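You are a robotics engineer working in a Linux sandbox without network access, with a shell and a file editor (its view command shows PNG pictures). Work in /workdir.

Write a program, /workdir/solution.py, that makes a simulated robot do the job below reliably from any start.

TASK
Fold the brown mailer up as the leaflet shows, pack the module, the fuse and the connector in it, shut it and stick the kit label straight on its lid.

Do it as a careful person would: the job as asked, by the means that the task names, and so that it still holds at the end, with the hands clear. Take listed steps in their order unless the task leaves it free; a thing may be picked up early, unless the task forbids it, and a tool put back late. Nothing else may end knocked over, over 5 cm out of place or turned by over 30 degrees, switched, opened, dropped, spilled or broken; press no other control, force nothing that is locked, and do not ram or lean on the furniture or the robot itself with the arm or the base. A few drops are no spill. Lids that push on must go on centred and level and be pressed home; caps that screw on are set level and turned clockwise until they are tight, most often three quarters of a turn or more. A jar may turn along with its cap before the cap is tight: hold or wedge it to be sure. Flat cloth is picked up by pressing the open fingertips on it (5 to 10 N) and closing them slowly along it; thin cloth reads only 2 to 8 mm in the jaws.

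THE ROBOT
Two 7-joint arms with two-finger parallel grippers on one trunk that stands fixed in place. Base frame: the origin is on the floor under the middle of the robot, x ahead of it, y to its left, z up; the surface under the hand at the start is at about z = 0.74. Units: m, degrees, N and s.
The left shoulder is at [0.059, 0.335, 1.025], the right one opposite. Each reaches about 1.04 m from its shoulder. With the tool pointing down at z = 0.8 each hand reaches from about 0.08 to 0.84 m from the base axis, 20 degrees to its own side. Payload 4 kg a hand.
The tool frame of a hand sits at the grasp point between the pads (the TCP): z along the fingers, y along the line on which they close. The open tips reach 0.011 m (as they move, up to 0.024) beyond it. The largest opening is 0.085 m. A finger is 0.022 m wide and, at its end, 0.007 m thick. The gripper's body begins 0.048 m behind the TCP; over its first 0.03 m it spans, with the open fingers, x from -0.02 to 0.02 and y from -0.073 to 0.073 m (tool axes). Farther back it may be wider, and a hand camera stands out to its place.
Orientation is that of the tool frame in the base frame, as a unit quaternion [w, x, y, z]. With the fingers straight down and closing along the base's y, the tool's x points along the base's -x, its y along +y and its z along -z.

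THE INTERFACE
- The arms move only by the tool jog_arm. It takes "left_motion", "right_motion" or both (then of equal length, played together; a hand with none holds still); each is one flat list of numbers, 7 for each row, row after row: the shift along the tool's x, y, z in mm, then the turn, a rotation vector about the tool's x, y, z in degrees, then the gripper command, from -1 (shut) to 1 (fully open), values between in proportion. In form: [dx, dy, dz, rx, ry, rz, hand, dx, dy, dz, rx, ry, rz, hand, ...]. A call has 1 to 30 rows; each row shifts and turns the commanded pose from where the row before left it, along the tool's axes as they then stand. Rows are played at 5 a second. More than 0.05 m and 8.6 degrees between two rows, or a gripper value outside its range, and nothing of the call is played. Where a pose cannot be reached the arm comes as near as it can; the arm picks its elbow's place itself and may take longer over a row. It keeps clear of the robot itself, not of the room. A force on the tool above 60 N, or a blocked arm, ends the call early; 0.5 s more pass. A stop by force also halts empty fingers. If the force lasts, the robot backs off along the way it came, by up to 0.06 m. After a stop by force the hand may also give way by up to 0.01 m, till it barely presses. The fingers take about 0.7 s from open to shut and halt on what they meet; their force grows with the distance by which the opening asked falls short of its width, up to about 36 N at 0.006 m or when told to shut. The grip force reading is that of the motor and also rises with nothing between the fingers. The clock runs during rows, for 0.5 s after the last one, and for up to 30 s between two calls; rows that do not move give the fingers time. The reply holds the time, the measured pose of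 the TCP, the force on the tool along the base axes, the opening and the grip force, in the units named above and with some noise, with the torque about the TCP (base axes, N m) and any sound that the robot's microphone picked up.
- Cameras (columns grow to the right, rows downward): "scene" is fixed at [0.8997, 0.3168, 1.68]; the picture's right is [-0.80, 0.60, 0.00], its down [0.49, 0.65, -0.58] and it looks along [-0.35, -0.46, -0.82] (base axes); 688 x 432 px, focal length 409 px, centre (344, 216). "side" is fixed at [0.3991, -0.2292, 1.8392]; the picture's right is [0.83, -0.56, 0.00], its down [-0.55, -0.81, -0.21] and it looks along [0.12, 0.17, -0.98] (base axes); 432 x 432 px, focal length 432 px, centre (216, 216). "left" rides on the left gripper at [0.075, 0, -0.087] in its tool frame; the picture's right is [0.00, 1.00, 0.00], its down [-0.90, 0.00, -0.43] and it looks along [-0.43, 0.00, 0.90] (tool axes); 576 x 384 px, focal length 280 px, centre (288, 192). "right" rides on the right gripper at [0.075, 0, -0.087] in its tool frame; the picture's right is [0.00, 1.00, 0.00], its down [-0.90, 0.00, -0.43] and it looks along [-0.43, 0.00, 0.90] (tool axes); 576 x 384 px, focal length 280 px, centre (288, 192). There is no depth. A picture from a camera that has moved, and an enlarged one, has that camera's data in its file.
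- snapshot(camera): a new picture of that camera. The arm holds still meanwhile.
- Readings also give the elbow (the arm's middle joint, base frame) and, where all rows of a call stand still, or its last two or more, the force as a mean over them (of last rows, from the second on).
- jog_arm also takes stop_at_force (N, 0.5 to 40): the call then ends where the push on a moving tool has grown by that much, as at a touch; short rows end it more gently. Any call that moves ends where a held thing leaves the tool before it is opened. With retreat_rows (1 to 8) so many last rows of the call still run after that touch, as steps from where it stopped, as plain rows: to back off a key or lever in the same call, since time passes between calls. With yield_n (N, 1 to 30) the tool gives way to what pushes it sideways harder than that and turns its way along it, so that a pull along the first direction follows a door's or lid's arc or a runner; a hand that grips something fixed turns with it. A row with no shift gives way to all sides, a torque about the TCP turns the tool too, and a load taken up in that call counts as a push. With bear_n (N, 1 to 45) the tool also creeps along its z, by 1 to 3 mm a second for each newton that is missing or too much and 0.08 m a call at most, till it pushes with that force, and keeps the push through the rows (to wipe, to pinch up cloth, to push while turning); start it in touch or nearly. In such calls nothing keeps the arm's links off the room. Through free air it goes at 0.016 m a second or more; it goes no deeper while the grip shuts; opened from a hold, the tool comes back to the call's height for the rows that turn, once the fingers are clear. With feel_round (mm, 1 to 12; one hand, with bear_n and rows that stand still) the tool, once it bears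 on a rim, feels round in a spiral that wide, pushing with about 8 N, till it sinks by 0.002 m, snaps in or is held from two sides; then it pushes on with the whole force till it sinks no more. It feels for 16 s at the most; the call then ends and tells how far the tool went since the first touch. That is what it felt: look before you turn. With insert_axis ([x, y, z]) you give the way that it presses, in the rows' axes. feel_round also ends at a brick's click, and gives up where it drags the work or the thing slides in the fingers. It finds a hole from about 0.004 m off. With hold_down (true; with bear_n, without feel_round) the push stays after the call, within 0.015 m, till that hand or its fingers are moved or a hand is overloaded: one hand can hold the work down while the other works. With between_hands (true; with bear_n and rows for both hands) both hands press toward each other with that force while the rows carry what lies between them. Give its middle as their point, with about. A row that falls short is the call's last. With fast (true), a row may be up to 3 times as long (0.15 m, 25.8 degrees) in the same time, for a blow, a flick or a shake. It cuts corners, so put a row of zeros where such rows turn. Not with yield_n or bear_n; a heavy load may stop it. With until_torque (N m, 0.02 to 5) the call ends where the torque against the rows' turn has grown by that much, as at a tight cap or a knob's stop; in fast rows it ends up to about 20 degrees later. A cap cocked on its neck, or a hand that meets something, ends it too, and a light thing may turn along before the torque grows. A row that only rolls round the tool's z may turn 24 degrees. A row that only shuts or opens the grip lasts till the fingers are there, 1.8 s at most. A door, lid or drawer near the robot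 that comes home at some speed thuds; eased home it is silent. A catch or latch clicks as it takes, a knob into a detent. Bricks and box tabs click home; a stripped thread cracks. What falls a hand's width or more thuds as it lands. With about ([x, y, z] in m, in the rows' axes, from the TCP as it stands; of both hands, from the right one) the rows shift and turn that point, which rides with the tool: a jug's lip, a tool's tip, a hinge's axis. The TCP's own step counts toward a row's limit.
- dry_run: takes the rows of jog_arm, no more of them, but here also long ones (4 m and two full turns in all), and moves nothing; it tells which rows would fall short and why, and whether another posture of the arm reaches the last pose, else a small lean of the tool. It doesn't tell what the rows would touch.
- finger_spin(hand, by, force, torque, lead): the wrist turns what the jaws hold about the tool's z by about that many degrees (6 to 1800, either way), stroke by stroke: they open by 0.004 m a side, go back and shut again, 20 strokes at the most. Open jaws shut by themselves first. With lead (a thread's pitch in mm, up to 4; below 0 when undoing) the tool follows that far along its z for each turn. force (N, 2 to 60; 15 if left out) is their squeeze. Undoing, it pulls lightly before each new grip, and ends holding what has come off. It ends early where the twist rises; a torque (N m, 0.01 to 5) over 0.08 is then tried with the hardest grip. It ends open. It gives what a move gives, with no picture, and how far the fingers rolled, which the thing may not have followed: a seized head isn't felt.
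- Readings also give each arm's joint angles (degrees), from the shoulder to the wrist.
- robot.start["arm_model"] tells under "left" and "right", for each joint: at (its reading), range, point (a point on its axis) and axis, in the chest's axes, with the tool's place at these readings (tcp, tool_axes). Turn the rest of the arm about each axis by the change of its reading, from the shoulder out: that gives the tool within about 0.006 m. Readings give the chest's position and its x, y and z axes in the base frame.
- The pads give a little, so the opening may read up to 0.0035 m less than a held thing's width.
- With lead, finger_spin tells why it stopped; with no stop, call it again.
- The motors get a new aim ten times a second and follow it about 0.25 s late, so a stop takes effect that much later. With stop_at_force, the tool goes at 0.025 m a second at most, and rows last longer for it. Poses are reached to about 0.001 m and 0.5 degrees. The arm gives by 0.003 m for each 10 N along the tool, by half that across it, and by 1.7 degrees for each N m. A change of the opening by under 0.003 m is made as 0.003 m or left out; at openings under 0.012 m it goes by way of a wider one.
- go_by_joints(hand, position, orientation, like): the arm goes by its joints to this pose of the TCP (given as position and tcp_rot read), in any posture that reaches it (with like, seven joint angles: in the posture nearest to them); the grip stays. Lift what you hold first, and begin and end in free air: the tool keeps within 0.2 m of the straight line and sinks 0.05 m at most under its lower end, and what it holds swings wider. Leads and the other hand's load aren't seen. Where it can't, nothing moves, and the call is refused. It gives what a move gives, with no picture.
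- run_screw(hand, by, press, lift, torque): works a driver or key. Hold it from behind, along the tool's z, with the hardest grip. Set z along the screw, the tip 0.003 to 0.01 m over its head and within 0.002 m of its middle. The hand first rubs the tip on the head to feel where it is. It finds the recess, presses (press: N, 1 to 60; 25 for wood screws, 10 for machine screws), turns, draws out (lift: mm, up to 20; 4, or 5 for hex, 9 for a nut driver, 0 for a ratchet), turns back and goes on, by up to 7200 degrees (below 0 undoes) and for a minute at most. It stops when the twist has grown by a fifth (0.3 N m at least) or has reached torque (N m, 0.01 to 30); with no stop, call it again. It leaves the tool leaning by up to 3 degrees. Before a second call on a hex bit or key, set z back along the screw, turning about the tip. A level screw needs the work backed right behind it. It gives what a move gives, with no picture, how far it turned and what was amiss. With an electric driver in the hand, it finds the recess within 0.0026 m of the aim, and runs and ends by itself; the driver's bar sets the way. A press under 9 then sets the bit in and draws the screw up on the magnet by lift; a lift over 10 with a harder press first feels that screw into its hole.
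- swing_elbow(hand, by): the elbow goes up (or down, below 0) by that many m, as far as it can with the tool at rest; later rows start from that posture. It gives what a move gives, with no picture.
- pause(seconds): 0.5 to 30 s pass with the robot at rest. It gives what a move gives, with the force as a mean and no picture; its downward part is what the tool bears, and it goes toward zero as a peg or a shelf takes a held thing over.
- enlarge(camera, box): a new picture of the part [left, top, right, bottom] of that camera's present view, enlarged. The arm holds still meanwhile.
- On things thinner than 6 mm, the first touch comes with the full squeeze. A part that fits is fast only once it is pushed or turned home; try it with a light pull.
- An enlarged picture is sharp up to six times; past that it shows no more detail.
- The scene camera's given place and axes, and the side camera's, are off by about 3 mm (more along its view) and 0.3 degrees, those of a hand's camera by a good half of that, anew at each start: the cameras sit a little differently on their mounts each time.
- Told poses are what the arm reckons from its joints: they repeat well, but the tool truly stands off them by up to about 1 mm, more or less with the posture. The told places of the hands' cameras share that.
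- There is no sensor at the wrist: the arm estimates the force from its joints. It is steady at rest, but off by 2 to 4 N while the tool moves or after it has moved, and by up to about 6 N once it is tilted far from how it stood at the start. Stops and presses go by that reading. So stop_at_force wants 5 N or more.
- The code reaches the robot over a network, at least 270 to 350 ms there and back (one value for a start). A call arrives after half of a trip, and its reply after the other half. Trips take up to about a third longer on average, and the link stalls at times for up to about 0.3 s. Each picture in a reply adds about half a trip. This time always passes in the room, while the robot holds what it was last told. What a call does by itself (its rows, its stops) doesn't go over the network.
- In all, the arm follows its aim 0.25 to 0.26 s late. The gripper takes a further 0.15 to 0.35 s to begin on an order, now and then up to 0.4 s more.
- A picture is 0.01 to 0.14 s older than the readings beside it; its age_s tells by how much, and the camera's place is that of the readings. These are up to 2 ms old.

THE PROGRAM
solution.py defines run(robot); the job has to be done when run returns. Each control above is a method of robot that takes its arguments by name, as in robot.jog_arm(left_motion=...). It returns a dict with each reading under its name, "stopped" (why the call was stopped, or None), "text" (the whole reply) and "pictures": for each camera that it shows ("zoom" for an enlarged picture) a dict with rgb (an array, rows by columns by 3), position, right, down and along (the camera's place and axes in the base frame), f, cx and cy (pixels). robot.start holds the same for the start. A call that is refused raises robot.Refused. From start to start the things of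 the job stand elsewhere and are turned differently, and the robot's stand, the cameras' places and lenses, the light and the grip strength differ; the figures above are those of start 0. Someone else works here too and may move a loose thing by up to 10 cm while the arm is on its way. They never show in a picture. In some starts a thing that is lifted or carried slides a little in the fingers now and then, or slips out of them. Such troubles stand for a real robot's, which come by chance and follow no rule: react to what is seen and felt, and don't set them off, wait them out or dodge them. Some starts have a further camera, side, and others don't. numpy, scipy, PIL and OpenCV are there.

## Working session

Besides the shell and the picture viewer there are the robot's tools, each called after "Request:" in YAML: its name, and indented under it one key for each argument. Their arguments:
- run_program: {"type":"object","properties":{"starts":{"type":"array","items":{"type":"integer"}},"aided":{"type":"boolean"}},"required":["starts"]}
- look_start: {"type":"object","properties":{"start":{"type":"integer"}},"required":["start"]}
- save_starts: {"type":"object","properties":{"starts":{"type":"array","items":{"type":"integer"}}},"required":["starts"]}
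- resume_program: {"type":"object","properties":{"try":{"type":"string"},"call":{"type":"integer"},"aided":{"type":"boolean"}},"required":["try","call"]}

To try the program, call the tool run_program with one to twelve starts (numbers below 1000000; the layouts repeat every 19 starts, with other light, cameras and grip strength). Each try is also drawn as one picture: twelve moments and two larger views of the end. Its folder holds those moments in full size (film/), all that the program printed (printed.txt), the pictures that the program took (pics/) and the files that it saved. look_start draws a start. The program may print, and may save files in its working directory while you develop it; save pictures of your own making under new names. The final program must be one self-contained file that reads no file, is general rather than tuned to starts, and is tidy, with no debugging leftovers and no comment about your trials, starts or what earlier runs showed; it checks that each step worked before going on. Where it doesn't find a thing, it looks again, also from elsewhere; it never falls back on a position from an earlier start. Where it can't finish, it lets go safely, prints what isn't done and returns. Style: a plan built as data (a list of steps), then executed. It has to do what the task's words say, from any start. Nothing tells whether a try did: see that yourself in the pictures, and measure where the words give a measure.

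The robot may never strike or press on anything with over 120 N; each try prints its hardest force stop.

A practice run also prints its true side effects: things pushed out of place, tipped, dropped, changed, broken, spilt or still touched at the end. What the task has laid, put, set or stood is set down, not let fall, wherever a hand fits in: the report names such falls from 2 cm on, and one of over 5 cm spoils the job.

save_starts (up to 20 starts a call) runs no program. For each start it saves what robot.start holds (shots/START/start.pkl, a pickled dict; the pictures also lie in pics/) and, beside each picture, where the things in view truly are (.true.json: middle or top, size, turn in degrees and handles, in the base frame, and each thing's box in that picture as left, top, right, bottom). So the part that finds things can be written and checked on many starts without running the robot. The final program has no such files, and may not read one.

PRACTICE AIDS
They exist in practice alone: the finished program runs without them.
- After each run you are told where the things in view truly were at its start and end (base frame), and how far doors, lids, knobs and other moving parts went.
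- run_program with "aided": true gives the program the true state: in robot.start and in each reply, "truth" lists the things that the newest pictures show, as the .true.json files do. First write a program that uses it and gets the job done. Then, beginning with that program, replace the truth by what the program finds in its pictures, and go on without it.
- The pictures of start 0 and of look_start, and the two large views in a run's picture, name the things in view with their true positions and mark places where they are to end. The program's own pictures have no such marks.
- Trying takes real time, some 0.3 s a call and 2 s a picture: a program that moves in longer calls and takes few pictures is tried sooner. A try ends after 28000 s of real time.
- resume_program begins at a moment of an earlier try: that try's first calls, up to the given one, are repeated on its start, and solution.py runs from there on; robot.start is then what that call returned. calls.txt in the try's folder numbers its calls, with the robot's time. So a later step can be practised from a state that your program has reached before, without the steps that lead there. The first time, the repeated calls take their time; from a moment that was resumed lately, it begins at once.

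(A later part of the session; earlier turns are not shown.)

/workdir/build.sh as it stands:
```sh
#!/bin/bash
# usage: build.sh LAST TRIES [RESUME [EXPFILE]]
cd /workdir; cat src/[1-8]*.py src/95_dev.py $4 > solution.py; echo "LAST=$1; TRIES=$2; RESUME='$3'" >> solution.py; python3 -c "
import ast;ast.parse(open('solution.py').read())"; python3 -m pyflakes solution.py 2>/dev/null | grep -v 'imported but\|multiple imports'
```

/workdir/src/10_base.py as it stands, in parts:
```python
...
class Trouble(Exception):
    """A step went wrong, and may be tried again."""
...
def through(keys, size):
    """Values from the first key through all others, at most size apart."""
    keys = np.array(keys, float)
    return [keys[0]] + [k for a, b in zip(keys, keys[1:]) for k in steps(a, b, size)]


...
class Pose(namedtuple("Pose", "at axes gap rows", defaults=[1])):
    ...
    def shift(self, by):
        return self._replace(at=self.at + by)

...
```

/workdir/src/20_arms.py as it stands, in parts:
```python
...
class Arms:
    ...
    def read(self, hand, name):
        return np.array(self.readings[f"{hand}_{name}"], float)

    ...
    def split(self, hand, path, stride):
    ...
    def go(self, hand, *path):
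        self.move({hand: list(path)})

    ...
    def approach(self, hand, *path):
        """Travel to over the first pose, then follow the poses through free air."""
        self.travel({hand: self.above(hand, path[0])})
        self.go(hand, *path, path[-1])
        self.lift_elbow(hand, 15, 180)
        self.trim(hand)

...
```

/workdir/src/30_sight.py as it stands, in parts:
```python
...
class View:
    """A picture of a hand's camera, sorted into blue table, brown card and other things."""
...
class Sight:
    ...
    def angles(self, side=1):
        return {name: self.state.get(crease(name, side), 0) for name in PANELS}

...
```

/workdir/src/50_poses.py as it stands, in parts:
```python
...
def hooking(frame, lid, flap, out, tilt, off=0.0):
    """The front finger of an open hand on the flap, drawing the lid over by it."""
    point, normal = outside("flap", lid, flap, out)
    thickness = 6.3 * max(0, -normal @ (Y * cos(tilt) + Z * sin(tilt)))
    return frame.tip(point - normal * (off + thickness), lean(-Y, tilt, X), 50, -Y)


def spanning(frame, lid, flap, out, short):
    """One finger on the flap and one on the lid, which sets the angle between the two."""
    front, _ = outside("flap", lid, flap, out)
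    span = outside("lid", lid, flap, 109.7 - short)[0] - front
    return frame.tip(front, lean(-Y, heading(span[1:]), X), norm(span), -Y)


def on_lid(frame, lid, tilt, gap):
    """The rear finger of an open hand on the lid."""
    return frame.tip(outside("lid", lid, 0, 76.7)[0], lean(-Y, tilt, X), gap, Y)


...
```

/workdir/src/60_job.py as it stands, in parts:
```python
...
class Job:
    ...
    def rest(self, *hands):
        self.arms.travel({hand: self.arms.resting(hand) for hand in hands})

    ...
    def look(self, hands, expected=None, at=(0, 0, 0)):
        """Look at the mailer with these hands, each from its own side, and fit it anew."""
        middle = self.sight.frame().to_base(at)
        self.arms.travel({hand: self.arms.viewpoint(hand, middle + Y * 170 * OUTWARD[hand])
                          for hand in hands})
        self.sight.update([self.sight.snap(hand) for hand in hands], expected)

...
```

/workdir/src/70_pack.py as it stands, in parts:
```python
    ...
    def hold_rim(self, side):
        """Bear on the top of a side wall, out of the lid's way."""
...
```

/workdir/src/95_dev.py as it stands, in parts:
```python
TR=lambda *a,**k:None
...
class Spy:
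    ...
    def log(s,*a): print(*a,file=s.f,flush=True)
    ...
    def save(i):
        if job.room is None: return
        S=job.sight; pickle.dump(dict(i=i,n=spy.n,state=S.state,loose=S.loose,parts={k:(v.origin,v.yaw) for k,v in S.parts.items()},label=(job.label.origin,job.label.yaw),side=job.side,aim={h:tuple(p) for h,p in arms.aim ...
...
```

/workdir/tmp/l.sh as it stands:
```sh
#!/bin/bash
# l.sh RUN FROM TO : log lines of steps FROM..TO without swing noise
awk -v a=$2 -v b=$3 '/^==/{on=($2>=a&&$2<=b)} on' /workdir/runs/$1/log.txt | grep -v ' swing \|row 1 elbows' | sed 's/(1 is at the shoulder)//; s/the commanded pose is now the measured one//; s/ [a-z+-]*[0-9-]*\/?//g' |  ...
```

```bash
cd /workdir && cat src/30_sight.py
```

```text
# ---------------------------------------------------------------- sight

PARTS = {"module": (76, 42, 18), "fuse": (78, 22, 20), "connector": (68, 28, 22)}
LABEL = np.array([90, 70])
GRIP = np.array([22, -24, 0])  # where the fingertips take it
FEEDER = 75  # the height at which the label lies on it
CELL = 5     # the grain of maps of the table
CORNER = np.array([50, -800])


def level_grid(height):
    x, y = np.meshgrid(np.arange(200) * CELL, np.arange(320) * CELL, indexing="ij")
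    return np.dstack([x + CORNER[0], y + CORNER[1], np.full(x.shape, height)])


def disc(size):
    return cv2.getStructuringElement(cv2.MORPH_ELLIPSE, (size, size))


def opened(mask, size):
    return cv2.morphologyEx(mask.astype(np.uint8), cv2.MORPH_OPEN, disc(size))


class View:
    """A picture of a hand's camera, sorted into blue table, brown card and other things."""

    def __init__(self, hand, picture):
        self.hand = hand
        self.at = 1000 * np.array(picture["position"])
        self.axes = np.c_[picture["right"], picture["down"], picture["along"]]
        self.f, self.centre = picture["f"], np.array([picture["cx"], picture["cy"]]) - 0.5
        rgb = cv2.GaussianBlur(np.float32(picture["rgb"]), (0, 0), 0.8) + 4
        red, blue = np.log(rgb[..., 0] / rgb[..., 1]), np.log(rgb[..., 2] / rgb[..., 1])
        top = (rgb[..., 1] > 40) & (red < -0.12) & (blue - red > 0.25)
        if top.mean() < 0.01:
            raise Trouble("the table isn't in view")
        red, blue = red - np.median(red[top]), blue - np.median(blue[top])
        self.warmth, self.light = red - blue, rgb[..., 1] / np.median(rgb[..., 1][top])
        self.table = (self.light > 0.3) & (abs(red) < 0.13) & (abs(blue) < 0.11)
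        self.card = (self.light > 0.3) & (self.warmth > 0.58) & (self.warmth < 1.15)
        self.other = opened(~self.table & ~self.card, 5)
        self.known = np.float32(cv2.dilate(self.other, disc(5)) == 0)
        self.brown = np.clip((self.warmth - 0.2) / 0.42, 0, 1) * self.known

    def mounted(self, state):
        """The camera's place and axes, corrected for how it truly sits on the hand."""
        offset = np.array([state[self.hand, axis] for axis in range(6)], float)
        return self.at + self.axes @ offset[:3], self.axes @ rotation(offset[3:] / 6)

    def project(self, points, state):
        at, axes = self.mounted(state)
        seen = (points - at) @ axes
        return self.centre + self.f * seen[..., :2] / np.maximum(seen[..., 2:], 20)

    def ground(self, pixels, height, state):
        """Where the rays through these pixels meet a level plane."""
        at, axes = self.mounted(state)
        rays = np.c_[(pixels - self.centre) / self.f, np.ones(len(pixels))] @ axes.T
        return at + rays * (height - at[2]) / np.minimum(rays[:, 2:], -0.05)

    def sample(self, image, points, state, outside=0):
        pixels = np.float32(self.project(points, state))
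        return cv2.remap(np.float32(image), pixels, None, cv2.INTER_LINEAR, borderValue=outside)

    def mismatch(self, solids, state, shrink):
        """Per pixel of the shrunk picture, the solids' outline less the card that is seen."""
        size = np.array(self.known.shape[::-1]) // shrink
        canvas = np.zeros(2 * size[::-1], np.uint8)
        for solid in solids:
            corners = (self.project(solid, state) + 0.5) * 2 / shrink - 0.5
            cv2.fillConvexPoly(canvas, cv2.convexHull(np.int32(16 * corners)), 255, shift=4)
        drawn, known, brown = (cv2.resize(image, size, interpolation=cv2.INTER_AREA)
                               for image in (canvas, self.known, self.brown))
        return drawn * known / 255 - brown, drawn


class Sight:
    """Keeps the mailer's place and crease angles, and the cameras' offsets, true to pictures."""

    PLACE = {"x": 50, "y": 50, "yaw": 30}
    MOUNTS = {(hand, axis): spread for hand in HANDS
              for axis, spread in enumerate([2, 2, 3, 1.2, 1.2, 1.2])}

    def __init__(self, arms):
        self.arms = arms
        self.state = {"x": 0, "y": 0, "yaw": 0}
        self.state.update({key: 0 for key in self.MOUNTS})
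        self.loose = []  # the creases that keep drifting, and are fitted at each look
        self.parts = {}
        self.edge = 0    # the x of the table's near edge

    def frame(self, side=1, state=None):
        state = state or self.state
        return Frame([state["x"], state["y"], self.arms.table], state["yaw"], side)

    def angles(self, side=1):
        return {name: self.state.get(crease(name, side), 0) for name in PANELS}

    def snap(self, hand):
        return View(hand, self.arms.robot.snapshot(camera=hand)["pictures"][hand])

    def compare(self, state, views, shrink):
        frame = self.frame(state=state)
        solids = [frame.to_base(piece) for piece in pieces(state)]
        return [view.mismatch(solids, state, shrink) for view in views]

    def residuals(self, state, views, shrink):
        return np.concatenate([cv2.GaussianBlur(wrong, (0, 0), 1.2).ravel()
                               for wrong, _ in self.compare(state, views, shrink)])

    def cost(self, state, views):
        return float(np.sum(self.residuals(state, views, 4) ** 2))

    def refine(self, state, views, spread, shrinks):
        """Gauss-Newton from coarse to fine; spread tells how far each value may be off."""
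        keys, prior = list(spread), np.array([state.get(key, 0) for key in spread], float)
        values, weight = prior.copy(), 4 / np.array(list(spread.values()))

        def at(values):
            return {**state, **dict(zip(keys, values))}

        for shrink in shrinks:
            nudges = np.diag([shrink * (0.4 if key == "yaw" else 1) for key in keys])
            errors = self.residuals(at(values), views, shrink)
            slopes = np.array([(self.residuals(at(values + nudge), views, shrink)
                                - self.residuals(at(values - nudge), views, shrink))
                               / (2 * nudge.sum()) for nudge in nudges])
            pull = (weight / shrink) ** 2
            values -= np.linalg.solve(slopes @ slopes.T + np.diag(pull),
                                      slopes @ errors + pull * (values - prior))
        return at(values)

    def search(self, state, views):
        """Try the mailer at every turn on the biggest patch of card."""
        patches = []
        for view in views:
            count, labels, stats, _ = cv2.connectedComponentsWithStats(opened(view.card, 7))
            rim = cv2.dilate(np.uint8(view.table), disc(9)) > 0
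            if count > 1:
                best = 1 + np.argmax(np.bincount(labels[rim], minlength=count)[1:])
                pixels = np.argwhere(labels == best)[::20, ::-1]
                patches.append(view.ground(pixels, self.arms.table + 10, state))
        if not patches:
            raise Trouble("the mailer isn't in view")
        middle, own = np.median(np.vstack(patches), axis=0), np.vstack(pieces(state)).mean(0)
        tries = []
        for yaw in range(0, 360, 30):
            x, y, _ = middle - rotation(Z * yaw) @ own
            start = {**state, "x": x, "y": y, "yaw": yaw}
            tries.append(self.refine(start, views, self.PLACE, [16] * 4 + [8] * 4))
        return min(tries, key=lambda tried: self.cost(tried, views))

    def misfit(self, state, views):
        """The share of the mailer's outline in the pictures that is off by over some pixels."""
        wrong = outline = 0
        for difference, drawn in self.compare(state, views, 2):
            near = cv2.dilate(drawn, disc(15)) > 0
            wrong += opened((abs(difference) > 0.6) & near, 3).sum()
            outline += (drawn > 0).sum()
        return wrong / outline if outline > 500 else 1

    def update(self, views, expected=None):
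        """Fit the mailer to new pictures, with the creases that are to be checked at any angle."""
        expected = expected or {}
        spread = {**self.PLACE, **dict.fromkeys(self.loose, 4), **dict.fromkeys(expected, 20)}

        def fit(start):
            return self.refine(start, views, spread, [8, 8, 4, 4, 4, 2, 2, 1, 1])

        def clearly_better(old, new):
            return new if self.cost(new, views) < 0.7 * self.cost(old, views) else old

        best = fit({**self.state, **expected})
        if expected and self.misfit(best, views) > 0.004:
            for start in (self.state, {**self.state, **expected}):
                for key in list(expected) * 2:
                    start = min(({**start, key: angle} for angle in range(-30, 121, 10)),
                                key=lambda state: self.cost(state, views))
                best = clearly_better(best, fit(start))
        if self.misfit(best, views) > 0.02:
            best = clearly_better(best, fit(self.search({**self.state, **expected}, views)))
        if self.misfit(best, views) > 0.06:
            raise Trouble("the mailer doesn't look as it should")
        self.state = best
        self.parts.update(self.find_parts(views))

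    def ground(self, view):
        """The pixels that show the table or the mailer."""
        (_, mailer), = self.compare(self.state, [view], 1)
        return view.table | (view.card & (mailer > 0))

    def islands(self, view, mask, ground):
        """The patches of a mask that lie whole in the picture, with ground all round them."""
        _, labels, stats, _ = cv2.connectedComponentsWithStats(opened(mask, 4))
        for index in np.flatnonzero((stats[:, 4] > 120) & (stats[:, 4] < 20000)):
            patch = np.uint8(ndimage.binary_fill_holes(labels == index))
            ring = cv2.dilate(patch, disc(15)) > cv2.dilate(patch, disc(9))
            if ground[ring].mean() > 0.6 and patch.sum() == patch[2:-2, 2:-2].sum():
                points = view.ground(np.argwhere(patch)[:, ::-1], self.arms.table + 12, self.state)
                outline = cv2.convexHull(np.float32(points[:, :2]))
                middle, size, turn = cv2.minAreaRect(outline)
                frame = Frame([*middle, self.arms.table], turn + 90 * (size[1] > size[0]))
                if patch.sum() > 0.8 * cv2.contourArea(cv2.convexHull(cv2.findNonZero(patch))):
                    yield frame, max(size), min(size), view.light[patch > 0]

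    def find_parts(self, views):
        """The parts in these pictures by name, each as a frame with its x along the part."""
        found = []
        for view in views:
            ground, seen = self.ground(view), []
            for frame, length, width, _ in self.islands(view, view.warmth > 1.15, ground):
                if 45 < length < 85 and 18 < width < 45:
                    seen.append(("connector", frame))
            grey = ~view.table & ((view.warmth < 0.6) | (view.light < 0.3) | (view.light > 1.5))
            for frame, length, width, light in self.islands(view, grey, ground):
                dark = np.mean(light < 0.6 * np.percentile(light, 90)) if light.max() > 0.9 else 1
                if 62 < length < 98 and 35 < width < 62 and dark > 0.35:
                    seen.append(("module", frame))
                elif 55 < length < 95 and 16 < width < 38 and dark < 0.3:
                    seen.append(("fuse", frame))
            found += [(norm(frame.origin - view.at), name, frame) for name, frame in seen]
        return {name: frame for _, name, frame in sorted(found, key=lambda one: -one[0])}

    def find_edge(self, views):
        points = level_grid(self.arms.table)
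        blue = sum(view.sample(opened(view.table, 5), points, self.state) for view in views) > 0.5
        self.edge = np.median([points[row.argmax(), 0, 0] for row in blue.T if row.sum() > 40])

    def spot_label(self, views):
        """Roughly where the white label lies on its dark feeder, which is towards its y."""
        points, layers = level_grid(self.arms.table + FEEDER), []
        for view in views:
            pixels = np.argwhere(view.light >= 0)[:, ::-1]
            ahead = view.ground(pixels, self.arms.table, self.state)[:, 0].reshape(view.light.shape)
            light = np.where((view.light < 0.3) | (ahead < self.edge), np.nan, view.light)
            layers.append(view.sample(light.clip(0.6, 1.4), points, self.state, np.nan))
        mosaic = np.float32(np.ma.median(np.ma.masked_invalid(layers), axis=0).filled(1))
        patch = np.dstack(np.meshgrid(*[np.arange(-125, 126, CELL)] * 2, indexing="ij"))
        best = 0.55, None
        for yaw in range(0, 360, 6):
            x, y = np.moveaxis(patch @ rotation(Z * yaw)[:2, :2], -1, 0)
            label = (abs(x) < LABEL[0] / 2) & (abs(y) < LABEL[1] / 2)
            feeder = (abs(x) < 58) & (abs(y - 53) < 53)
            template = np.float32(np.where(label, 1, -0.7 * feeder))
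            score = cv2.matchTemplate(mosaic, template, cv2.TM_CCOEFF_NORMED)
            if score.max() > best[0]:
                i, j = np.add(np.unravel_index(score.argmax(), score.shape), len(patch) // 2)
                best = score.max(), Frame(points[i, j], yaw)
        return best[1]

    def fit_label(self, view, guess, held=False):
        """Lay the label's rim on the edges of its white; tell its x, y and yaw off the guess."""
        corners = np.array([(1, 1), (-1, 1), (-1, -1), (1, -1), (1, 1)]) * LABEL / 2
        rim = np.array([np.c_[np.linspace(a, b, 44)[2:-2], np.zeros(40)]
                        for a, b in zip(corners, corners[1:])]) - GRIP
        outward = np.array([Y, -X, -Y, X])[:, None]
        blank = cv2.morphologyEx(view.light, cv2.MORPH_CLOSE, disc(9)).clip(0.8, 1.8)

        def edges(change, band):
            x, y, yaw, roll, pitch = np.r_[change, 0, 0][:5]
            turn = rotation(np.array([roll, pitch, 0])) @ rotation(Z * yaw)
            inner, outer = (view.sample(blank, guess.to_base(points), self.state, 1)
                            for points in [GRIP + [x, y, 0] + (rim + k * outward) @ turn.T
                                           for k in (-band, band)])
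            return -np.mean(inner - outer)

        def fit(change):
            for band in (6, 3, 1.5, 1):
                simplex = change + band * np.r_[[np.zeros(len(change))], np.eye(len(change))]
                change = minimize(edges, change, (band,), "Nelder-Mead",
                                  options={"initial_simplex": simplex, "xatol": 0.05}).x
            return change

        tilts = [-10, -30] if held else []  # a held label droops
        best = min((fit(np.array([x, y, yaw, *tilts], float)) for x in (-6, 6) for y in (-6, 6)
                    for yaw in (-8, 8)), key=lambda change: edges(change, 1))
        if edges(best, 2) > -0.3:
            raise Trouble("the label isn't where it should be")
        return best[:3]
```

```bash
cd /workdir && for s in 9 16 22 13 14 15 19 24 25 31; do echo "--- $s"; grep -n "NEAR\|TROUBLE\|STOP" runs/079_start$s/log.txt | cut -c1-170 | head -14; done
```

```text
--- 9
46:  #244 NEAR arms 133
47:  #245 NEAR arms 133
60:  #292 STOP stopped in row 22 (right hand): the held thing left the tool; the commanded pose is now the measured one
102:  #453 NEAR arms 102
103:  #454 NEAR trunk left 0 [349.0, 48.0, 906.0] [84.0, -116.0, 948.0]
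105:  #455 NEAR trunk left 0 [349.0, 48.0, 907.0] [84.0, -116.0, 948.0]
108:  #456 NEAR trunk left 0 [349.0, 47.0, 907.0] [85.0, -117.0, 947.0]
110:  #457 NEAR trunk left 0 [349.0, 47.0, 907.0] [85.0, -117.0, 947.0]
113:  #458 NEAR trunk left 0 [351.0, 49.0, 907.0] [90.0, -122.0, 945.0]
115:  #459 NEAR trunk left 1 [352.0, 50.0, 907.0] [91.0, -122.0, 945.0]
118:  #460 NEAR trunk left 5 [351.0, 48.0, 910.0] [95.0, -131.0, 942.0]
120:  #461 NEAR trunk left 5 [351.0, 49.0, 909.0] [95.0, -131.0, 942.0]
123:  #462 NEAR trunk left 8 [351.0, 48.0, 910.0] [98.0, -135.0, 942.0]
125:  #463 NEAR trunk left 8 [351.0, 49.0, 910.0] [98.0, -135.0, 942.0]
--- 16
7:  #27 STOP stopped in row 5 (left hand): the held thing left the tool; the commanded pose is now the measured one
8:  #28 TROUBLE the connector isn't in the fingers ['clear_way', 'put_aside', 'pk', 'pick', 'check_held']
75:  #374 TROUBLE the connector isn't in the fingers ['pack', 'pk', 'pick', 'check_held']
91:  #454 STOP stopped in row 10 (right hand): the held thing left the tool; the commanded pose is now the measured one
95:  #469 STOP stopped in row 18 (right hand): the held thing left the tool; the commanded pose is now the measured one
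97:  #478 TROUBLE the lid stands at 49 degrees ['shut_lid', 'require']
99:  #483 TROUBLE the mailer doesn't look as it should ['shut_lid', 'hold_rim', 'look', 'update', 'update']
101:  #488 TROUBLE the mailer doesn't look as it should ['shut_lid', 'hold_rim', 'look', 'update', 'update']
--- 22
16:  #73 TROUBLE the right hand found nothing to bear on ['raise_front', 'hold_floor', 'bear', 'press']
18:  #82 TROUBLE the right hand found nothing to bear on ['raise_front', 'hold_floor', 'bear', 'press']
20:  #91 TROUBLE the right hand found nothing to bear on ['raise_front', 'hold_floor', 'bear', 'press']
--- 13
40:  #225 NEAR arms 133
41:  #226 NEAR arms 134
52:  #280 STOP stopped in row 22 (left hand): the held thing left the tool; the commanded pose is now the measured one
88:  #421 STOP stopped in row 6 (right hand): the held thing left the tool; the commanded pose is now the measured one
--- 14
48:  #248 NEAR arms 135
91:  #427 STOP stopped in row 6 (right hand): the held thing left the tool; the commanded pose is now the measured one
--- 15
105:  #431 STOP stopped in row 10 (right hand): the held thing left the tool; the commanded pose is now the measured one
125:  #473 TROUBLE the right hand can't reach its pose ['lay_label', 'look', 'travel', 'move']
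148:  #491 TROUBLE the right hand can't reach its pose ['lay_label', 'look', 'travel', 'move']
171:  #509 TROUBLE the right hand can't reach its pose ['lay_label', 'look', 'travel', 'move']
--- 19
19:  #105 NEAR arms 135
46:  #256 NEAR arms 134
47:  #257 NEAR arms 135
53:  #282 STOP stopped in row 21 (left hand): the held thing left the tool; the commanded pose is now the measured one
63:  #306 STOP stopped in row 20 (right hand): the held thing left the tool; the commanded pose is now the measured one
--- 24
45:  #239 NEAR arms 133
46:  #240 NEAR arms 133
52:  #268 NEAR arms 131
53:  #269 NEAR arms 132
96:  #435 STOP stopped in row 5 (right hand): the held thing left the tool; the commanded pose is now the measured one
--- 25
50:  #248 NEAR arms 134
51:  #249 NEAR arms 133
--- 31
57:  #240 NEAR arms 134
58:  #241 NEAR arms 133
79:  #321 TROUBLE the fuse isn't in the fingers ['pack', 'pk', 'pick', 'check_held']
105:  #424 STOP stopped in row 6 (right hand): the held thing left the tool; the commanded pose is now the measured one
```

```bash
cd /workdir && tmp/l.sh 079_start22 0 5 | head -50; echo; tmp/l.sh 079_start16 14 19 | head -60
```

```text
== 0 find the mailer, the parts and the label #0 t=0 [25, 44, 139] [28, -38, 138]
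  #18 lrlrllrr (532,-98,261) err 1.0 -0.8 -0.1 mis 0
  parts {'module': [511.0, 222.0], 'connector': [669.0, 164.0], 'fuse': [511.0, 219.0]} edge 50.0
== 1 make room to work #18 t=44 [9, 35, 144] [29, -23, 136]
== 2 lay the blank sideways #19 t=51 [9, 35, 144] [9, -34, 145]
  #22 lr (531,-97,261) err 0.4 0.2 -0.2 mis 0
  #25 lr (531,-97,261) err 0.2 -0.1 -0.2 mis 0
  #33 lr (438,-17,182) err 0.0 -0.1 -0.4 mis 1
== 3 raise the back wall #33 t=95 [19, 33, 142] [14, -26, 143]
  #36 l (438,-16,182) err 0.2 1.3 -0.5 mis 0
  #42 r (437,-18,182) err -0.8 -0.9 -0.3 mis 4
  #55 r (437,-21,182) err -1.9 -2.9 -0.2 mis 0 B58/54
  #67 lr (439,-17,182) err -0.3 0.2 0.2 mis 0 B88/87
== 4 raise the front wall #67 t=186 [18, 32, 143] [15, -27, 143]
  #70 r (441,-16,181) err 1.7 1.0 -0.5 mis 0 B94/87
  #73 TROUBLE the right hand found nothing to bear on ['raise_front', 'hold_floor', 'bear', 'press']
  #79 r (435,-24,179) err 2.5 -3.8 -2.5 mis 4 B96/84
  #82 TROUBLE the right hand found nothing to bear on ['raise_front', 'hold_floor', 'bear', 'press']
  #88 r (434,-24,177) err 5.8 -0.9 -1.7 mis 3 B94/84
  #91 TROUBLE the right hand found nothing to bear on ['raise_front', 'hold_floor', 'bear', 'press']

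== 14 pack the connector #365 t=974 [27, 19, 136] [9, -34, 145]
  #367 l (485,37,450) err -1.8 0.0 -0.1 mis 0 L2/1
  #374 TROUBLE the connector isn't in the fingers ['pack', 'pk', 'pick', 'check_held']
  #379 l (485,37,450) err -1.6 -0.1 -0.0 mis 0 L2/1
  #386 picked connector ('left', 0) [603.0, 283.0] 27.9
  #393 l (485,37,450) err -1.5 -0.2 -0.1 mis 0 L2/1
== 15 fold the lid's first wing #393 t=1032 [27, 20, 136] [9, -34, 145]
  #396 r (488,36,450) err 0.7 -0.9 -0.0 mis 0 L2/1
  #414 lr (487,38,450) err 0.0 -0.1 -0.0 mis 0 w+92/92 L3/1
== 16 fold the lid's other wing #414 t=1086 [19, 26, 142] [23, -29, 141]
  #417 l (486,38,450) err -0.9 0.0 0.2 mis 0 L3/1
  #436 lr (487,38,451) err 0.6 0.1 0.6 mis 0 w-95/94 L3/1
== 17 fold the flap #436 t=1141 [19, 29, 142] [22, -27, 141]
  #439 r (487,38,451) err 1.3 -0.2 0.6 mis 0 L3/1
  #445 l (486,38,451) err -0.2 -0.3 1.0 mis 0 L3/1
  #453 l (485,40,451) err -0.5 0.4 0.4 mis 0 T34/38 L-0/-2
  #454 STOP stopped in row 10 (right hand): the held thing left the tool; 
== 18 shut the lid #456 t=1199 [20, 30, 142] [19, -24, 141]
  #459 r (486,40,452) err 1.3 -1.0 0.8 mis 0 L-1/-2
  #465 l (485,41,451) err -0.3 -0.1 0.4 mis 0 L-0/-2
  #469 STOP stopped in row 18 (right hand): the held thing left the tool; 
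  #478 lr (425,45,460) err 3.6 0.7 -2.1 mis 44 L49/47
  #478 TROUBLE the lid stands at 49 degrees ['shut_lid', 'require']
  #483 r (425,45,460) err 3.6 0.7 -2.1 mis 107 L49/47
  #483 TROUBLE the mailer doesn't look as it should ['shut_lid', 'hold_rim', 'look', 'update', 'update']
  #488 r (425,45,460) err 3.6 0.7 -2.1 mis 110 L49/47
  #488 TROUBLE the mailer doesn't look as it should ['shut_lid', 'hold_rim', 'look', 'update', 'update']
```

```bash
cd /workdir && ls runs/079_start22 | head -30; ls runs/079_start22/pics | head -30; grep -H "edge" runs/07[79]_start*/log.txt | sed 's/.*start//' | cut -c1-150
```

```text
calls.txt
film
film.png
fit18.pkl
fit22.pkl
fit25.pkl
fit33.pkl
fit36.pkl
fit42.pkl
fit55.pkl
fit67.pkl
fit70.pkl
fit79.pkl
fit88.pkl
log.txt
pics
printed.txt
solution.py
state1.pkl
state2.pkl
state3.pkl
state4.pkl
000_left.json
000_left.png
000_right.json
000_right.png
000_scene.json
000_scene.png
000_side.json
000_side.png
003_left.json
003_left.png
004_right.json
004_right.png
006_left.json
006_left.png
007_right.json
007_right.png
011_left.json
011_left.png
016_left.json
016_left.png
020_right.json
020_right.png
024_right.json
024_right.png
029_left.json
029_left.png
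030_right.json
030_right.png
033_left.json
033_left.png
1/log.txt:  parts {'fuse': [469.0, 428.0], 'module': [278.0, 291.0], 'connector': [382.0, 254.0]} edge 200.0
10/log.txt:  parts {'connector': [492.0, 142.0], 'module': [620.0, 116.0], 'fuse': [729.0, 50.0]} edge 350.0
11/log.txt:  parts {'fuse': [455.0, 184.0], 'module': [704.0, 372.0], 'connector': [565.0, 334.0]} edge 350.0
16/log.txt:  parts {'module': [382.0, 503.0], 'fuse': [306.0, 359.0], 'connector': [510.0, 328.0]} edge 200.0
17/log.txt:  parts {'fuse': [412.0, 276.0], 'connector': [680.0, 136.0], 'module': [503.0, 245.0]} edge 350.0
18/log.txt:  parts {'module': [574.0, 315.0], 'connector': [450.0, 234.0], 'fuse': [720.0, 192.0]} edge 400.0
2/log.txt:  parts {'fuse': [733.0, 82.0], 'module': [653.0, 97.0], 'connector': [540.0, 90.0]} edge 350.0
3/log.txt:  parts {'module': [512.0, 221.0], 'connector': [669.0, 161.0], 'fuse': [581.0, 362.0]} edge 400.0
4/log.txt:  parts {'module': [609.0, 402.0], 'connector': [362.0, 368.0], 'fuse': [456.0, 341.0]} edge 300.0
7/log.txt:  parts {'module': [407.0, 502.0], 'fuse': [310.0, 344.0], 'connector': [617.0, 290.0]} edge 200.0
8/log.txt:  parts {'module': [630.0, 287.0], 'fuse': [388.0, 282.0], 'connector': [537.0, 252.0]} edge 250.0
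9/log.txt:  parts {'connector': [557.0, 178.0], 'module': [503.0, 316.0], 'fuse': [399.0, 314.0]} edge 250.0
13/log.txt:  parts {'module': [498.0, 407.0], 'connector': [597.0, 299.0], 'fuse': [492.0, 291.0]} edge 300.0
14/log.txt:  parts {'module': [690.0, 408.0], 'connector': [432.0, 290.0], 'fuse': [499.0, 385.0]} edge 350.0
15/log.txt:  parts {'module': [404.0, 411.0], 'connector': [474.0, 173.0], 'fuse': [358.0, 254.0]} edge 195.0
16/log.txt:  parts {'module': [382.0, 503.0], 'fuse': [306.0, 359.0], 'connector': [512.0, 329.0]} edge 200.0
19/log.txt:  parts {'fuse': [585.0, 271.0], 'module': [537.0, 186.0], 'connector': [708.0, 144.0]} edge 350.0
22/log.txt:  parts {'module': [511.0, 222.0], 'connector': [669.0, 164.0], 'fuse': [511.0, 219.0]} edge 50.0
24/log.txt:  parts {'fuse': [483.0, 213.0], 'connector': [502.0, 303.0], 'module': [371.0, 311.0]} edge 195.0
25/log.txt:  parts {'module': [576.0, 403.0], 'fuse': [517.0, 331.0], 'connector': [637.0, 278.0]} edge 250.0
31/log.txt:  parts {'module': [392.0, 366.0], 'connector': [473.0, 307.0], 'fuse': [554.0, 327.0]} edge 200.0
9/log.txt:  parts {'connector': [557.0, 178.0], 'module': [503.0, 316.0], 'fuse': [398.0, 314.0]} edge 250.0
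```

```bash
cd /workdir && python3 -c "
from PIL import Image
import glob
fs=sorted(glob.glob('runs/079_start22/pics/0[0-2]*_[lr]*.png'))[2:10]
print(fs)
ims=[Image.open(f).resize((432,288)) for f in fs]
W=Image.new('RGB',(432*4,288*2))
for i,m in enumerate(ims): W.paste(m,(432*(i%4),288*(i//4)))
W.save('tmp/a.png')"; cat dev/load.py; ls dev tmp data
```

```text
['runs/079_start22/pics/003_left.png', 'runs/079_start22/pics/004_right.png', 'runs/079_start22/pics/006_left.png', 'runs/079_start22/pics/007_right.png', 'runs/079_start22/pics/011_left.png', 'runs/079_start22/pics/016_left.png', 'runs/079_start22/pics/020_right.png', 'runs/079_start22/pics/024_right.png']
import glob,pickle,numpy as np,time,cv2
np.set_printoptions(precision=1,suppress=True,linewidth=200)
exec(compile(''.join(open(f).read() for f in sorted(glob.glob('/workdir/src/[1-8]*.py'))),'src','exec'))
class FakeArms: table=740.
data:
s1.pkl
s18.pkl
s4.pkl
s5.pkl
s6.pkl
s7.pkl
s8.pkl
s9.pkl

dev:
99_collect.py
__pycache__
geom.py
kin.py
lib.py
load.py
ops.py

tmp:
a.png
cmd
fl.py
g.png
g2.png
grid.py
hand.py
l.sh
lab.png
lab.py
lab2.py
lab3.py
lay.png
layouts.py
o.png
reach.py
sc0.png
sc12.png
sc18.png
sc6.png
scan.py
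v1.py
v2.py
v3.py
v4.py
v5.py
v6.py
v7.py
v8.py
```

View /workdir/tmp/a.png

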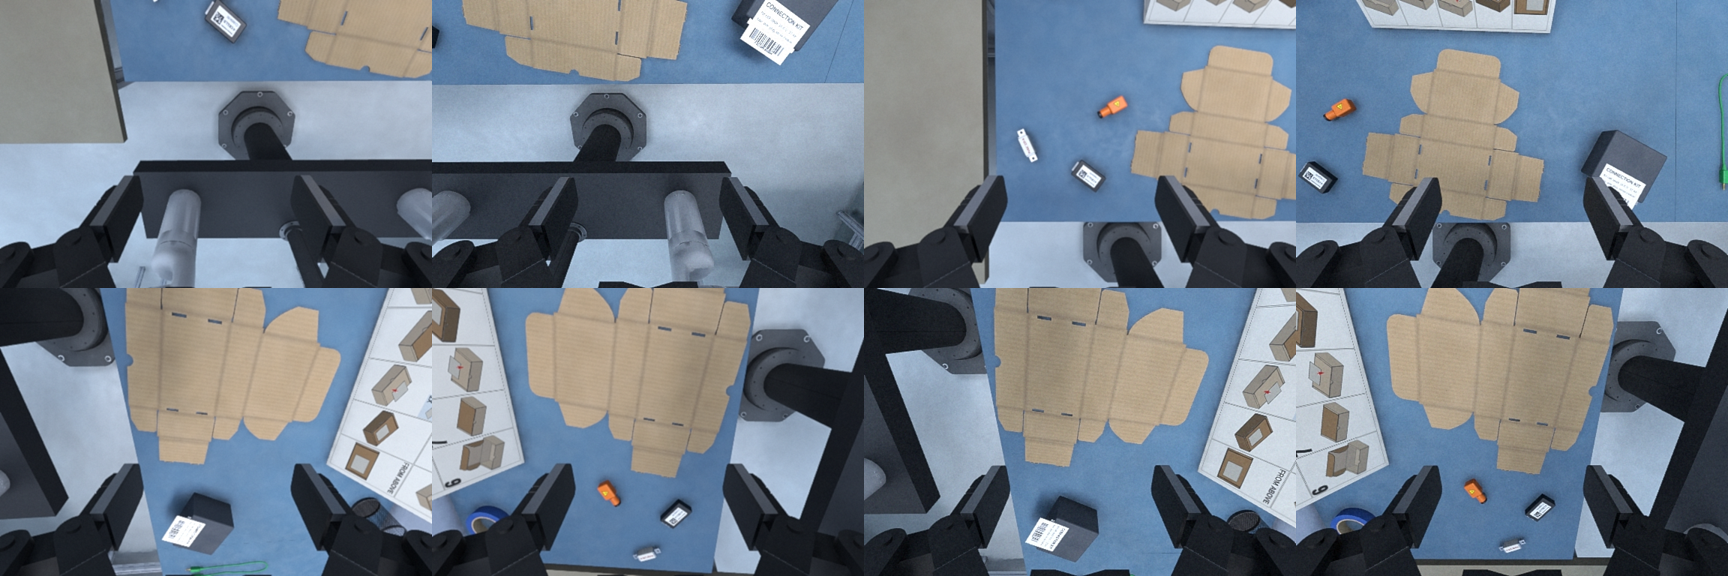

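```bash
cd /workdir && cat runs/079_start22/pics/003_left.json; cat > tmp/v9.py <<'E'
exec(open('dev/load.py').read())
import json,sys
from PIL import Image
def loadview(f):
    j=json.load(open(f[:-4]+'.json')); j['rgb']=np.array(Image.open(f).convert('RGB')); 
    return j
def survey_pics(run):
    return [f for f in sorted(glob.glob(f'runs/{run}/pics/*_[lr]*.png')) if '000_' not in f][:8]
if __name__=='__main__':
    fs=survey_pics(sys.argv[1]); out=[]
    for f in fs:
        p=loadview(f); v=View('left' if 'left' in f else 'right',p)
        rgb=cv2.GaussianBlur(np.float32(p['rgb']),(0,0),.8)+4
        red,blue=np.log(rgb[...,0]/rgb[...,1]),np.log(rgb[...,2]/rgb[...,1])
        top=(rgb[...,1]>40)&(red<-0.12)&(blue-red>0.25)
        print(f[-14:],top.mean().round(2),np.median(red[top]),np.median(blue[top]))
        m=p['rgb'].copy()//2; m[v.table]+=np.uint8([0,0,127]); m[v.card]+=np.uint8([127,60,0]); out.append(cv2.resize(m,(432,288)))
    Image.fromarray(np.vstack([np.hstack(out[:4]),np.hstack(out[4:])])).save('tmp/a.png')
E
python3 tmp/v9.py 079_start22
```

```text
{"position": [0.4748, 0.2405, 1.2172], "right": [-0.0036, -1.0, 0.0011], "down": [-0.9014, 0.0037, 0.4329], "along": [-0.4329, 0.0006, -0.9015], "f": 280.5, "cx": 288.0, "cy": 192.0, "age_s": 0.03}s/003_left.png 0.24 -0.17623857 0.19340326
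/004_right.png 0.39 -0.16060537 0.16913243
s/006_left.png 0.35 -0.29189935 0.25323954
/007_right.png 0.55 -0.30416462 0.23966725
s/011_left.png 0.28 -0.28767434 0.23625922
s/016_left.png 0.29 -0.29828185 0.25515014
/020_right.png 0.32 -0.29620725 0.23540665
/024_right.png 0.34 -0.30174568 0.24511968
```

View /workdir/tmp/a.png

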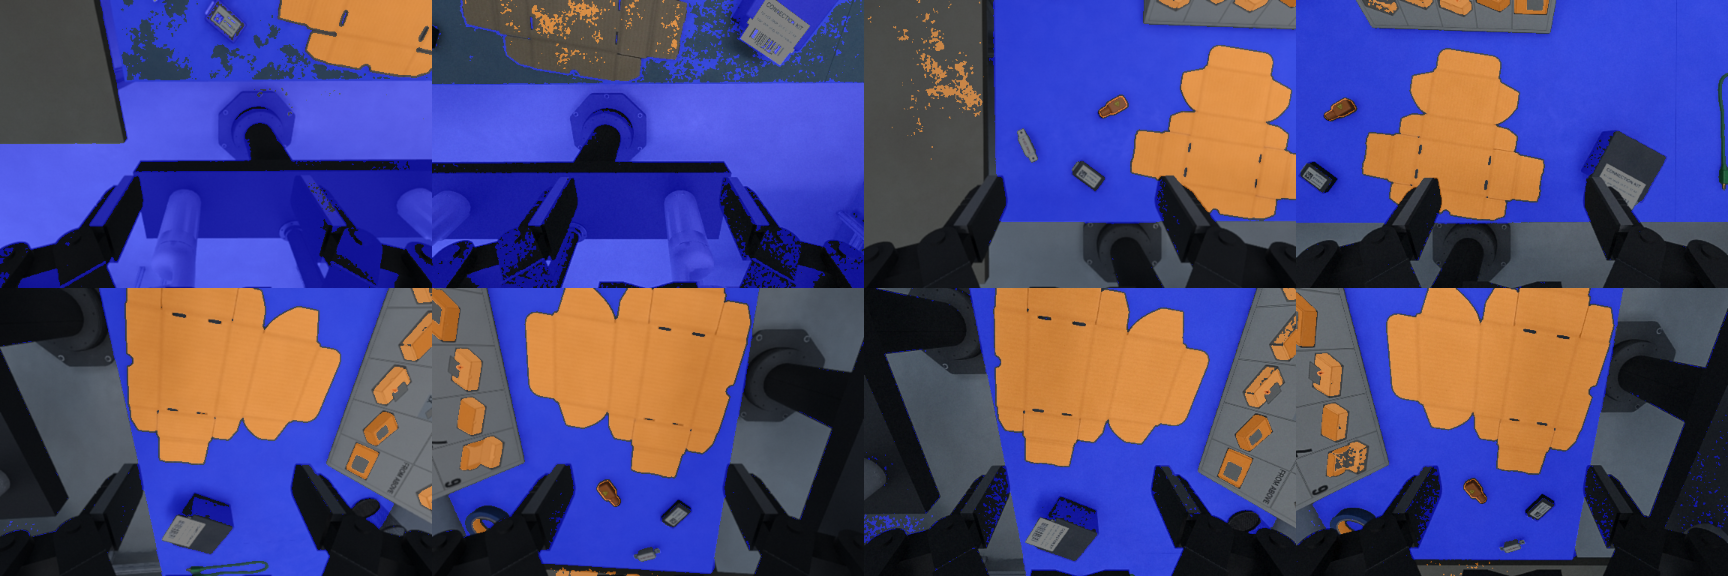

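```bash
cd /workdir && cat > tmp/v10.py <<'E'
exec(open('dev/load.py').read())
from PIL import Image
from multiprocessing import Pool
def refs(f):
    rgb=cv2.GaussianBlur(np.float32(Image.open(f).convert('RGB')),(0,0),.8)+4
    red,blue=np.log(rgb[...,0]/rgb[...,1]),np.log(rgb[...,2]/rgb[...,1])
    top=(rgb[...,1]>40)&(red<-0.12)&(blue-red>0.25)
    c=(blue-red)[rgb[...,1]>40]
    h=np.histogram(c,np.arange(0,1.2,0.02))[0]/red.size
    return f,top.mean(),np.median(red[top]),np.median(blue[top]),h,np.median(rgb[...,1][top])
if __name__=='__main__':
    fs=[f for f in sorted(glob.glob('runs/07[79]_*/pics/*_[lr]*.png'))+sorted(glob.glob('shots/*/pics/*_[lr]*.png'))]
    print(len(fs))
    with Pool(8) as p: R=p.map(refs,fs,20)
    pickle.dump(R,open('tmp/refs.pkl','wb'))
E
nproc; time python3 tmp/v10.py; python3 - <<'E'
import pickle,numpy as np
R=pickle.load(open('/workdir/tmp/refs.pkl','rb'))
from collections import defaultdict
G=defaultdict(list)
for r in R: G[r[0].split('/pics')[0]].append(r)
for k,v in G.items():
    if 'shots' in k: continue
    for side in ('left','right'):
        a=np.array([(r[1],r[3]-r[2],r[5]) for r in v if side in r[0]])
        print(k[5:],side[0],len(a),'share %.2f..%.2f'%(a[:,0].min(),a[:,0].max()),'chroma %.2f %.2f %.2f'%tuple(np.percentile(a[:,1],[0,50,100])),'G %.0f %.0f %.0f'%tuple(np.percentile(a[:,2],[0,50,100])),end=' | ')
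    print()
E
```

```text
2
1760
077_start1 l 48 share 0.19..0.69 chroma 0.36 0.37 0.39 G 122 133 148 | 077_start1 r 32 share 0.24..0.60 chroma 0.41 0.41 0.44 G 126 135 153 | 
077_start10 l 47 share 0.19..0.75 chroma 0.49 0.50 0.52 G 115 128 144 | 077_start10 r 34 share 0.17..0.57 chroma 0.44 0.45 0.46 G 106 118 133 | 
077_start11 l 48 share 0.20..0.63 chroma 0.42 0.44 0.46 G 126 139 159 | 077_start11 r 33 share 0.22..0.55 chroma 0.35 0.36 0.39 G 125 140 158 | 
077_start16 l 51 share 0.20..0.80 chroma 0.38 0.40 0.41 G 111 123 138 | 077_start16 r 34 share 0.15..0.59 chroma 0.30 0.31 0.34 G 119 128 146 | 
077_start17 l 47 share 0.17..0.76 chroma 0.44 0.45 0.47 G 110 125 135 | 077_start17 r 34 share 0.18..0.53 chroma 0.35 0.35 0.37 G 105 113 131 | 
077_start18 l 43 share 0.10..0.77 chroma 0.34 0.36 0.38 G 121 136 148 | 077_start18 r 36 share 0.15..0.60 chroma 0.28 0.29 0.29 G 111 123 135 | 
077_start2 l 49 share 0.18..0.72 chroma 0.52 0.54 0.56 G 84 97 109 | 077_start2 r 32 share 0.23..0.63 chroma 0.48 0.49 0.51 G 83 90 103 | 
077_start3 l 46 share 0.12..0.70 chroma 0.50 0.52 0.54 G 95 103 119 | 077_start3 r 34 share 0.15..0.50 chroma 0.44 0.45 0.47 G 93 106 115 | 
077_start4 l 48 share 0.19..0.66 chroma 0.36 0.38 0.40 G 107 120 136 | 077_start4 r 32 share 0.23..0.56 chroma 0.40 0.41 0.43 G 99 112 124 | 
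077_start7 l 47 share 0.18..0.71 chroma 0.43 0.44 0.45 G 92 101 114 | 077_start7 r 32 share 0.22..0.67 chroma 0.48 0.49 0.51 G 81 87 96 | 
077_start8 l 52 share 0.19..0.73 chroma 0.44 0.46 0.48 G 120 132 151 | 077_start8 r 32 share 0.21..0.64 chroma 0.38 0.39 0.42 G 115 130 143 | 
077_start9 l 42 share 0.21..0.69 chroma 0.40 0.41 0.42 G 121 136 151 | 077_start9 r 35 share 0.19..0.55 chroma 0.43 0.44 0.46 G 126 137 152 | 
079_start13 l 48 share 0.20..0.71 chroma 0.38 0.39 0.41 G 89 101 111 | 079_start13 r 32 share 0.23..0.57 chroma 0.39 0.40 0.42 G 93 104 110 | 
079_start14 l 51 share 0.18..0.56 chroma 0.50 0.51 0.53 G 82 92 100 | 079_start14 r 32 share 0.24..0.56 chroma 0.50 0.51 0.54 G 93 105 117 | 
079_start15 l 45 share 0.22..0.75 chroma 0.48 0.49 0.51 G 93 104 110 | 079_start15 r 32 share 0.24..0.66 chroma 0.43 0.44 0.45 G 92 101 109 | 
079_start16 l 50 share 0.22..0.80 chroma 0.38 0.40 0.41 G 108 122 134 | 079_start16 r 32 share 0.16..0.58 chroma 0.30 0.30 0.34 G 118 128 145 | 
079_start19 l 46 share 0.17..0.72 chroma 0.43 0.44 0.46 G 90 101 114 | 079_start19 r 34 share 0.22..0.61 chroma 0.54 0.55 0.57 G 96 106 121 | 
079_start22 l 10 share 0.24..0.40 chroma 0.37 0.55 0.58 G 125 130 145 | 079_start22 r 14 share 0.29..0.55 chroma 0.32 0.50 0.56 G 107 124 139 | 
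079_start24 l 49 share 0.21..0.71 chroma 0.48 0.50 0.52 G 112 124 141 | 079_start24 r 32 share 0.24..0.71 chroma 0.49 0.52 0.56 G 112 128 142 | 
079_start25 l 51 share 0.19..0.77 chroma 0.35 0.36 0.37 G 104 118 134 | 079_start25 r 32 share 0.19..0.62 chroma 0.32 0.33 0.36 G 109 119 129 | 
079_start31 l 49 share 0.19..0.79 chroma 0.43 0.45 0.47 G 103 113 126 | 079_start31 r 32 share 0.20..0.59 chroma 0.41 0.42 0.45 G 103 117 126 | 
079_start9 l 45 share 0.21..0.69 chroma 0.40 0.41 0.42 G 126 136 151 | 079_start9 r 38 share 0.20..0.55 chroma 0.43 0.44 0.46 G 127 137 154 | 
real	0m14.488s
user	0m23.355s
sys	0m4.803s
```

```bash
cd /workdir && cat > tmp/v10.py <<'E'
exec(open('dev/load.py').read())
from PIL import Image
from multiprocessing import Pool
def refs(f):
    rgb=cv2.GaussianBlur(np.float32(Image.open(f).convert('RGB')),(0,0),.8)+4
    red,blue=np.log(rgb[...,0]/rgb[...,1]),np.log(rgb[...,2]/rgb[...,1])
    top=(rgb[...,1]>40)&(red<-0.12)&(blue-red>0.25)
    old=np.median(red[top]),np.median(blue[top]),np.median(rgb[...,1][top])
    lit=rgb[...,1]>40
    top=lit&(abs(blue-red-np.percentile((blue-red)[lit],94))<0.1)
    new=np.median(red[top]),np.median(blue[top]),np.median(rgb[...,1][top])
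    return f,top.mean(),old,new
if __name__=='__main__':
    fs=[f for f in sorted(glob.glob('runs/07[79]_*/pics/*_[lr]*.png'))+sorted(glob.glob('shots/*/pics/*_[lr]*.png'))]
    with Pool(2) as p: R=p.map(refs,fs,20)
    d=np.array([np.subtract(r[3],r[2]) for r in R])
    np.set_printoptions(precision=3)
    print(np.percentile(d,[0,1,50,99,100],axis=0))
    for r,e in zip(R,d):
        if abs(e[:2]).max()>0.012 or abs(e[2])>6: print(r[0],round(r[1],2),np.array(r[2]),np.array(r[3]))
E
python3 tmp/v10.py | head -40
```

```text
[[-0.158 -0.003 -8.036]
 [-0.009 -0.001 -0.953]
 [-0.001  0.001  0.239]
 [ 0.002  0.007  2.308]
 [ 0.005  0.079 29.678]]
runs/079_start22/pics/003_left.png 0.12 [ -0.176   0.193 127.588] [ -0.298   0.262 128.42 ]
runs/079_start22/pics/004_right.png 0.14 [ -0.161   0.169 128.286] [ -0.308   0.248 138.834]
runs/079_start22/pics/024_right.png 0.22 [ -0.302   0.245 122.652] [ -0.318   0.262 123.392]
runs/079_start22/pics/030_right.png 0.23 [ -0.275   0.228 129.333] [ -0.3     0.244 133.841]
runs/079_start22/pics/034_right.png 0.25 [ -0.276   0.231 124.961] [ -0.298   0.248 125.223]
runs/079_start22/pics/044_left.png 0.17 [ -0.289   0.256 129.525] [ -0.302   0.265 131.752]
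runs/079_start22/pics/045_right.png 0.14 [ -0.178   0.196 123.873] [ -0.306   0.252 135.707]
runs/079_start22/pics/049_left.png 0.17 [ -0.289   0.256 127.843] [ -0.303   0.265 129.857]
runs/079_start22/pics/057_right.png 0.12 [ -0.171   0.186 124.037] [ -0.299   0.243 138.534]
runs/079_start22/pics/075_right.png 0.24 [ -0.275   0.23  123.295] [ -0.297   0.245 131.568]
runs/079_start22/pics/089_left.png 0.16 [ -0.288   0.255 134.969] [ -0.301   0.264 137.469]
runs/079_start22/pics/090_right.png 0.24 [ -0.273   0.233 122.785] [ -0.297   0.247 129.393]
runs/079_start22/pics/093_right.png 0.13 [ -0.158   0.172 107.152] [ -0.316   0.25  131.493]
runs/079_start22/pics/104_right.png 0.14 [ -0.159   0.171 113.81 ] [ -0.313   0.249 142.017]
runs/079_start22/pics/115_right.png 0.12 [ -0.156   0.169 113.381] [ -0.311   0.247 143.059]
runs/079_start24/pics/398_left.png 0.38 [ -0.296   0.209 117.518] [ -0.314   0.23  109.482]
```

```bash
cd /workdir && python3 - <<'E'
import re
p='src/30_sight.py'; s=open(p).read()
old='''        top = (rgb[..., 1] > 40) & (red < -0.12) & (blue - red > 0.25)
        if top.mean() < 0.01:
            raise Trouble("the table isn't in view")
'''
new='''        lit = rgb[..., 1] > 40
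        if lit.mean() < 0.1:
            raise Trouble("the table isn't in view")
        # Whatever the camera's colour cast, the table is the bluest of the big things.
        top = lit & (abs(blue - red - np.percentile((blue - red)[lit], 94)) < 0.1)
'''
assert old in s; open(p,'w').write(s.replace(old,new))
E
sed -n '455,500p' runs/079_start16/calls.txt | cut -c1-200; ls runs/079_start16/film; ls runs/079_start16/pics | tail -20
```

```text
455 1197.1 s jog_arm
456 1199.2 s jog_arm
457 1201.4 s jog_arm
458 1204.9 s jog_arm
459 1205.2 s snapshot
460 1209.2 s jog_arm
461 1212.4 s jog_arm
462 1214.5 s jog_arm
463 1216.2 s jog_arm
464 1219.1 s jog_arm
465 1219.5 s snapshot
466 1224.0 s jog_arm
467 1225.7 s jog_arm
468 1232.6 s jog_arm
469 1237.0 s jog_arm
470 1238.7 s jog_arm
471 1240.4 s jog_arm
472 1247.2 s pause
473 1248.9 s jog_arm
474 1251.8 s jog_arm
475 1253.9 s jog_arm
476 1258.2 s jog_arm
477 1258.6 s snapshot
478 1259.1 s snapshot
479 1265.3 s jog_arm
480 1267.9 s jog_arm
481 1269.9 s jog_arm
482 1273.0 s jog_arm
483 1273.3 s snapshot
484 1276.9 s jog_arm
485 1280.0 s jog_arm
486 1281.3 s jog_arm
487 1283.6 s jog_arm
488 1283.9 s snapshot
00_0s.png
01_45s.png
02_86s.png
03_150s.png
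04_216s.png
05_305s.png
06_431s.png
07_596s.png
08_780s.png
09_965s.png
10_1131s.png
11_1284s.png
492_right.json
492_right.png
495_right.json
495_right.png
501_left.json
501_left.png
510_left.json
510_left.png
516_right.json
516_right.png
522_left.json
522_left.png
535_left.json
535_left.png
536_right.json
536_right.png
541_right.json
541_right.png
546_right.json
546_right.png
```

```bash
cd /workdir && cat > exp/a.py <<'E'

def EXP(self):
    arms, sight = self.arms, self.sight
    self.rest("left")
    self.hold_rim(-1)
    self.look(["left"])
    frame, now = sight.frame(), sight.angles()
    hooks = [(now["lid"] + now["back"] - 90, now["flap"], 47, 0), (12, 52, 46, 0), (24, 66, 44, 0),
             (30, 82, 42, 0), (36, 98, 40, 0), (44, 112, 38, 10)]
    spans = [(44, 112, 38, 45), (56, 114, 33, 36), (64, 114, 29, 33), (72, 109, 26, 33)]
    pushes = [(72, 28, 36), (73, 20, 56), (80, 10, 66), (90, 3, 66)]
    arms.approach("left", hooking(frame, *hooks[0]).shift(Z * 50), hooking(frame, *hooks[0], 8))
    K=('back','lid','flap',('wing',1),('wing',-1),'front')
    TR('start',*K)
    for a,b in zip(hooks,hooks[1:]):
        arms.go("left", *[hooking(frame, *key) for key in through([a,b], 4)]); TR(f'hook{b[:2]}',*K)
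    for a,b in zip(spans,spans[1:]):
        arms.go("left", *[spanning(frame, *key) for key in through([a,b], 2.5)[1:]]); TR(f'span{b[:2]}',*K,cam=('scene','left'))
    for a,b in zip(pushes,pushes[1:]):
        arms.go("left", *[on_lid(frame, *key) for key in through([a,b], 2.5)[1:]]); TR(f'push{b[:2]}',*K,cam=('scene','left'))
E
./build.sh 20 1 079_start16/state18.pkl exp/a.py
```

```text
(no output)
```

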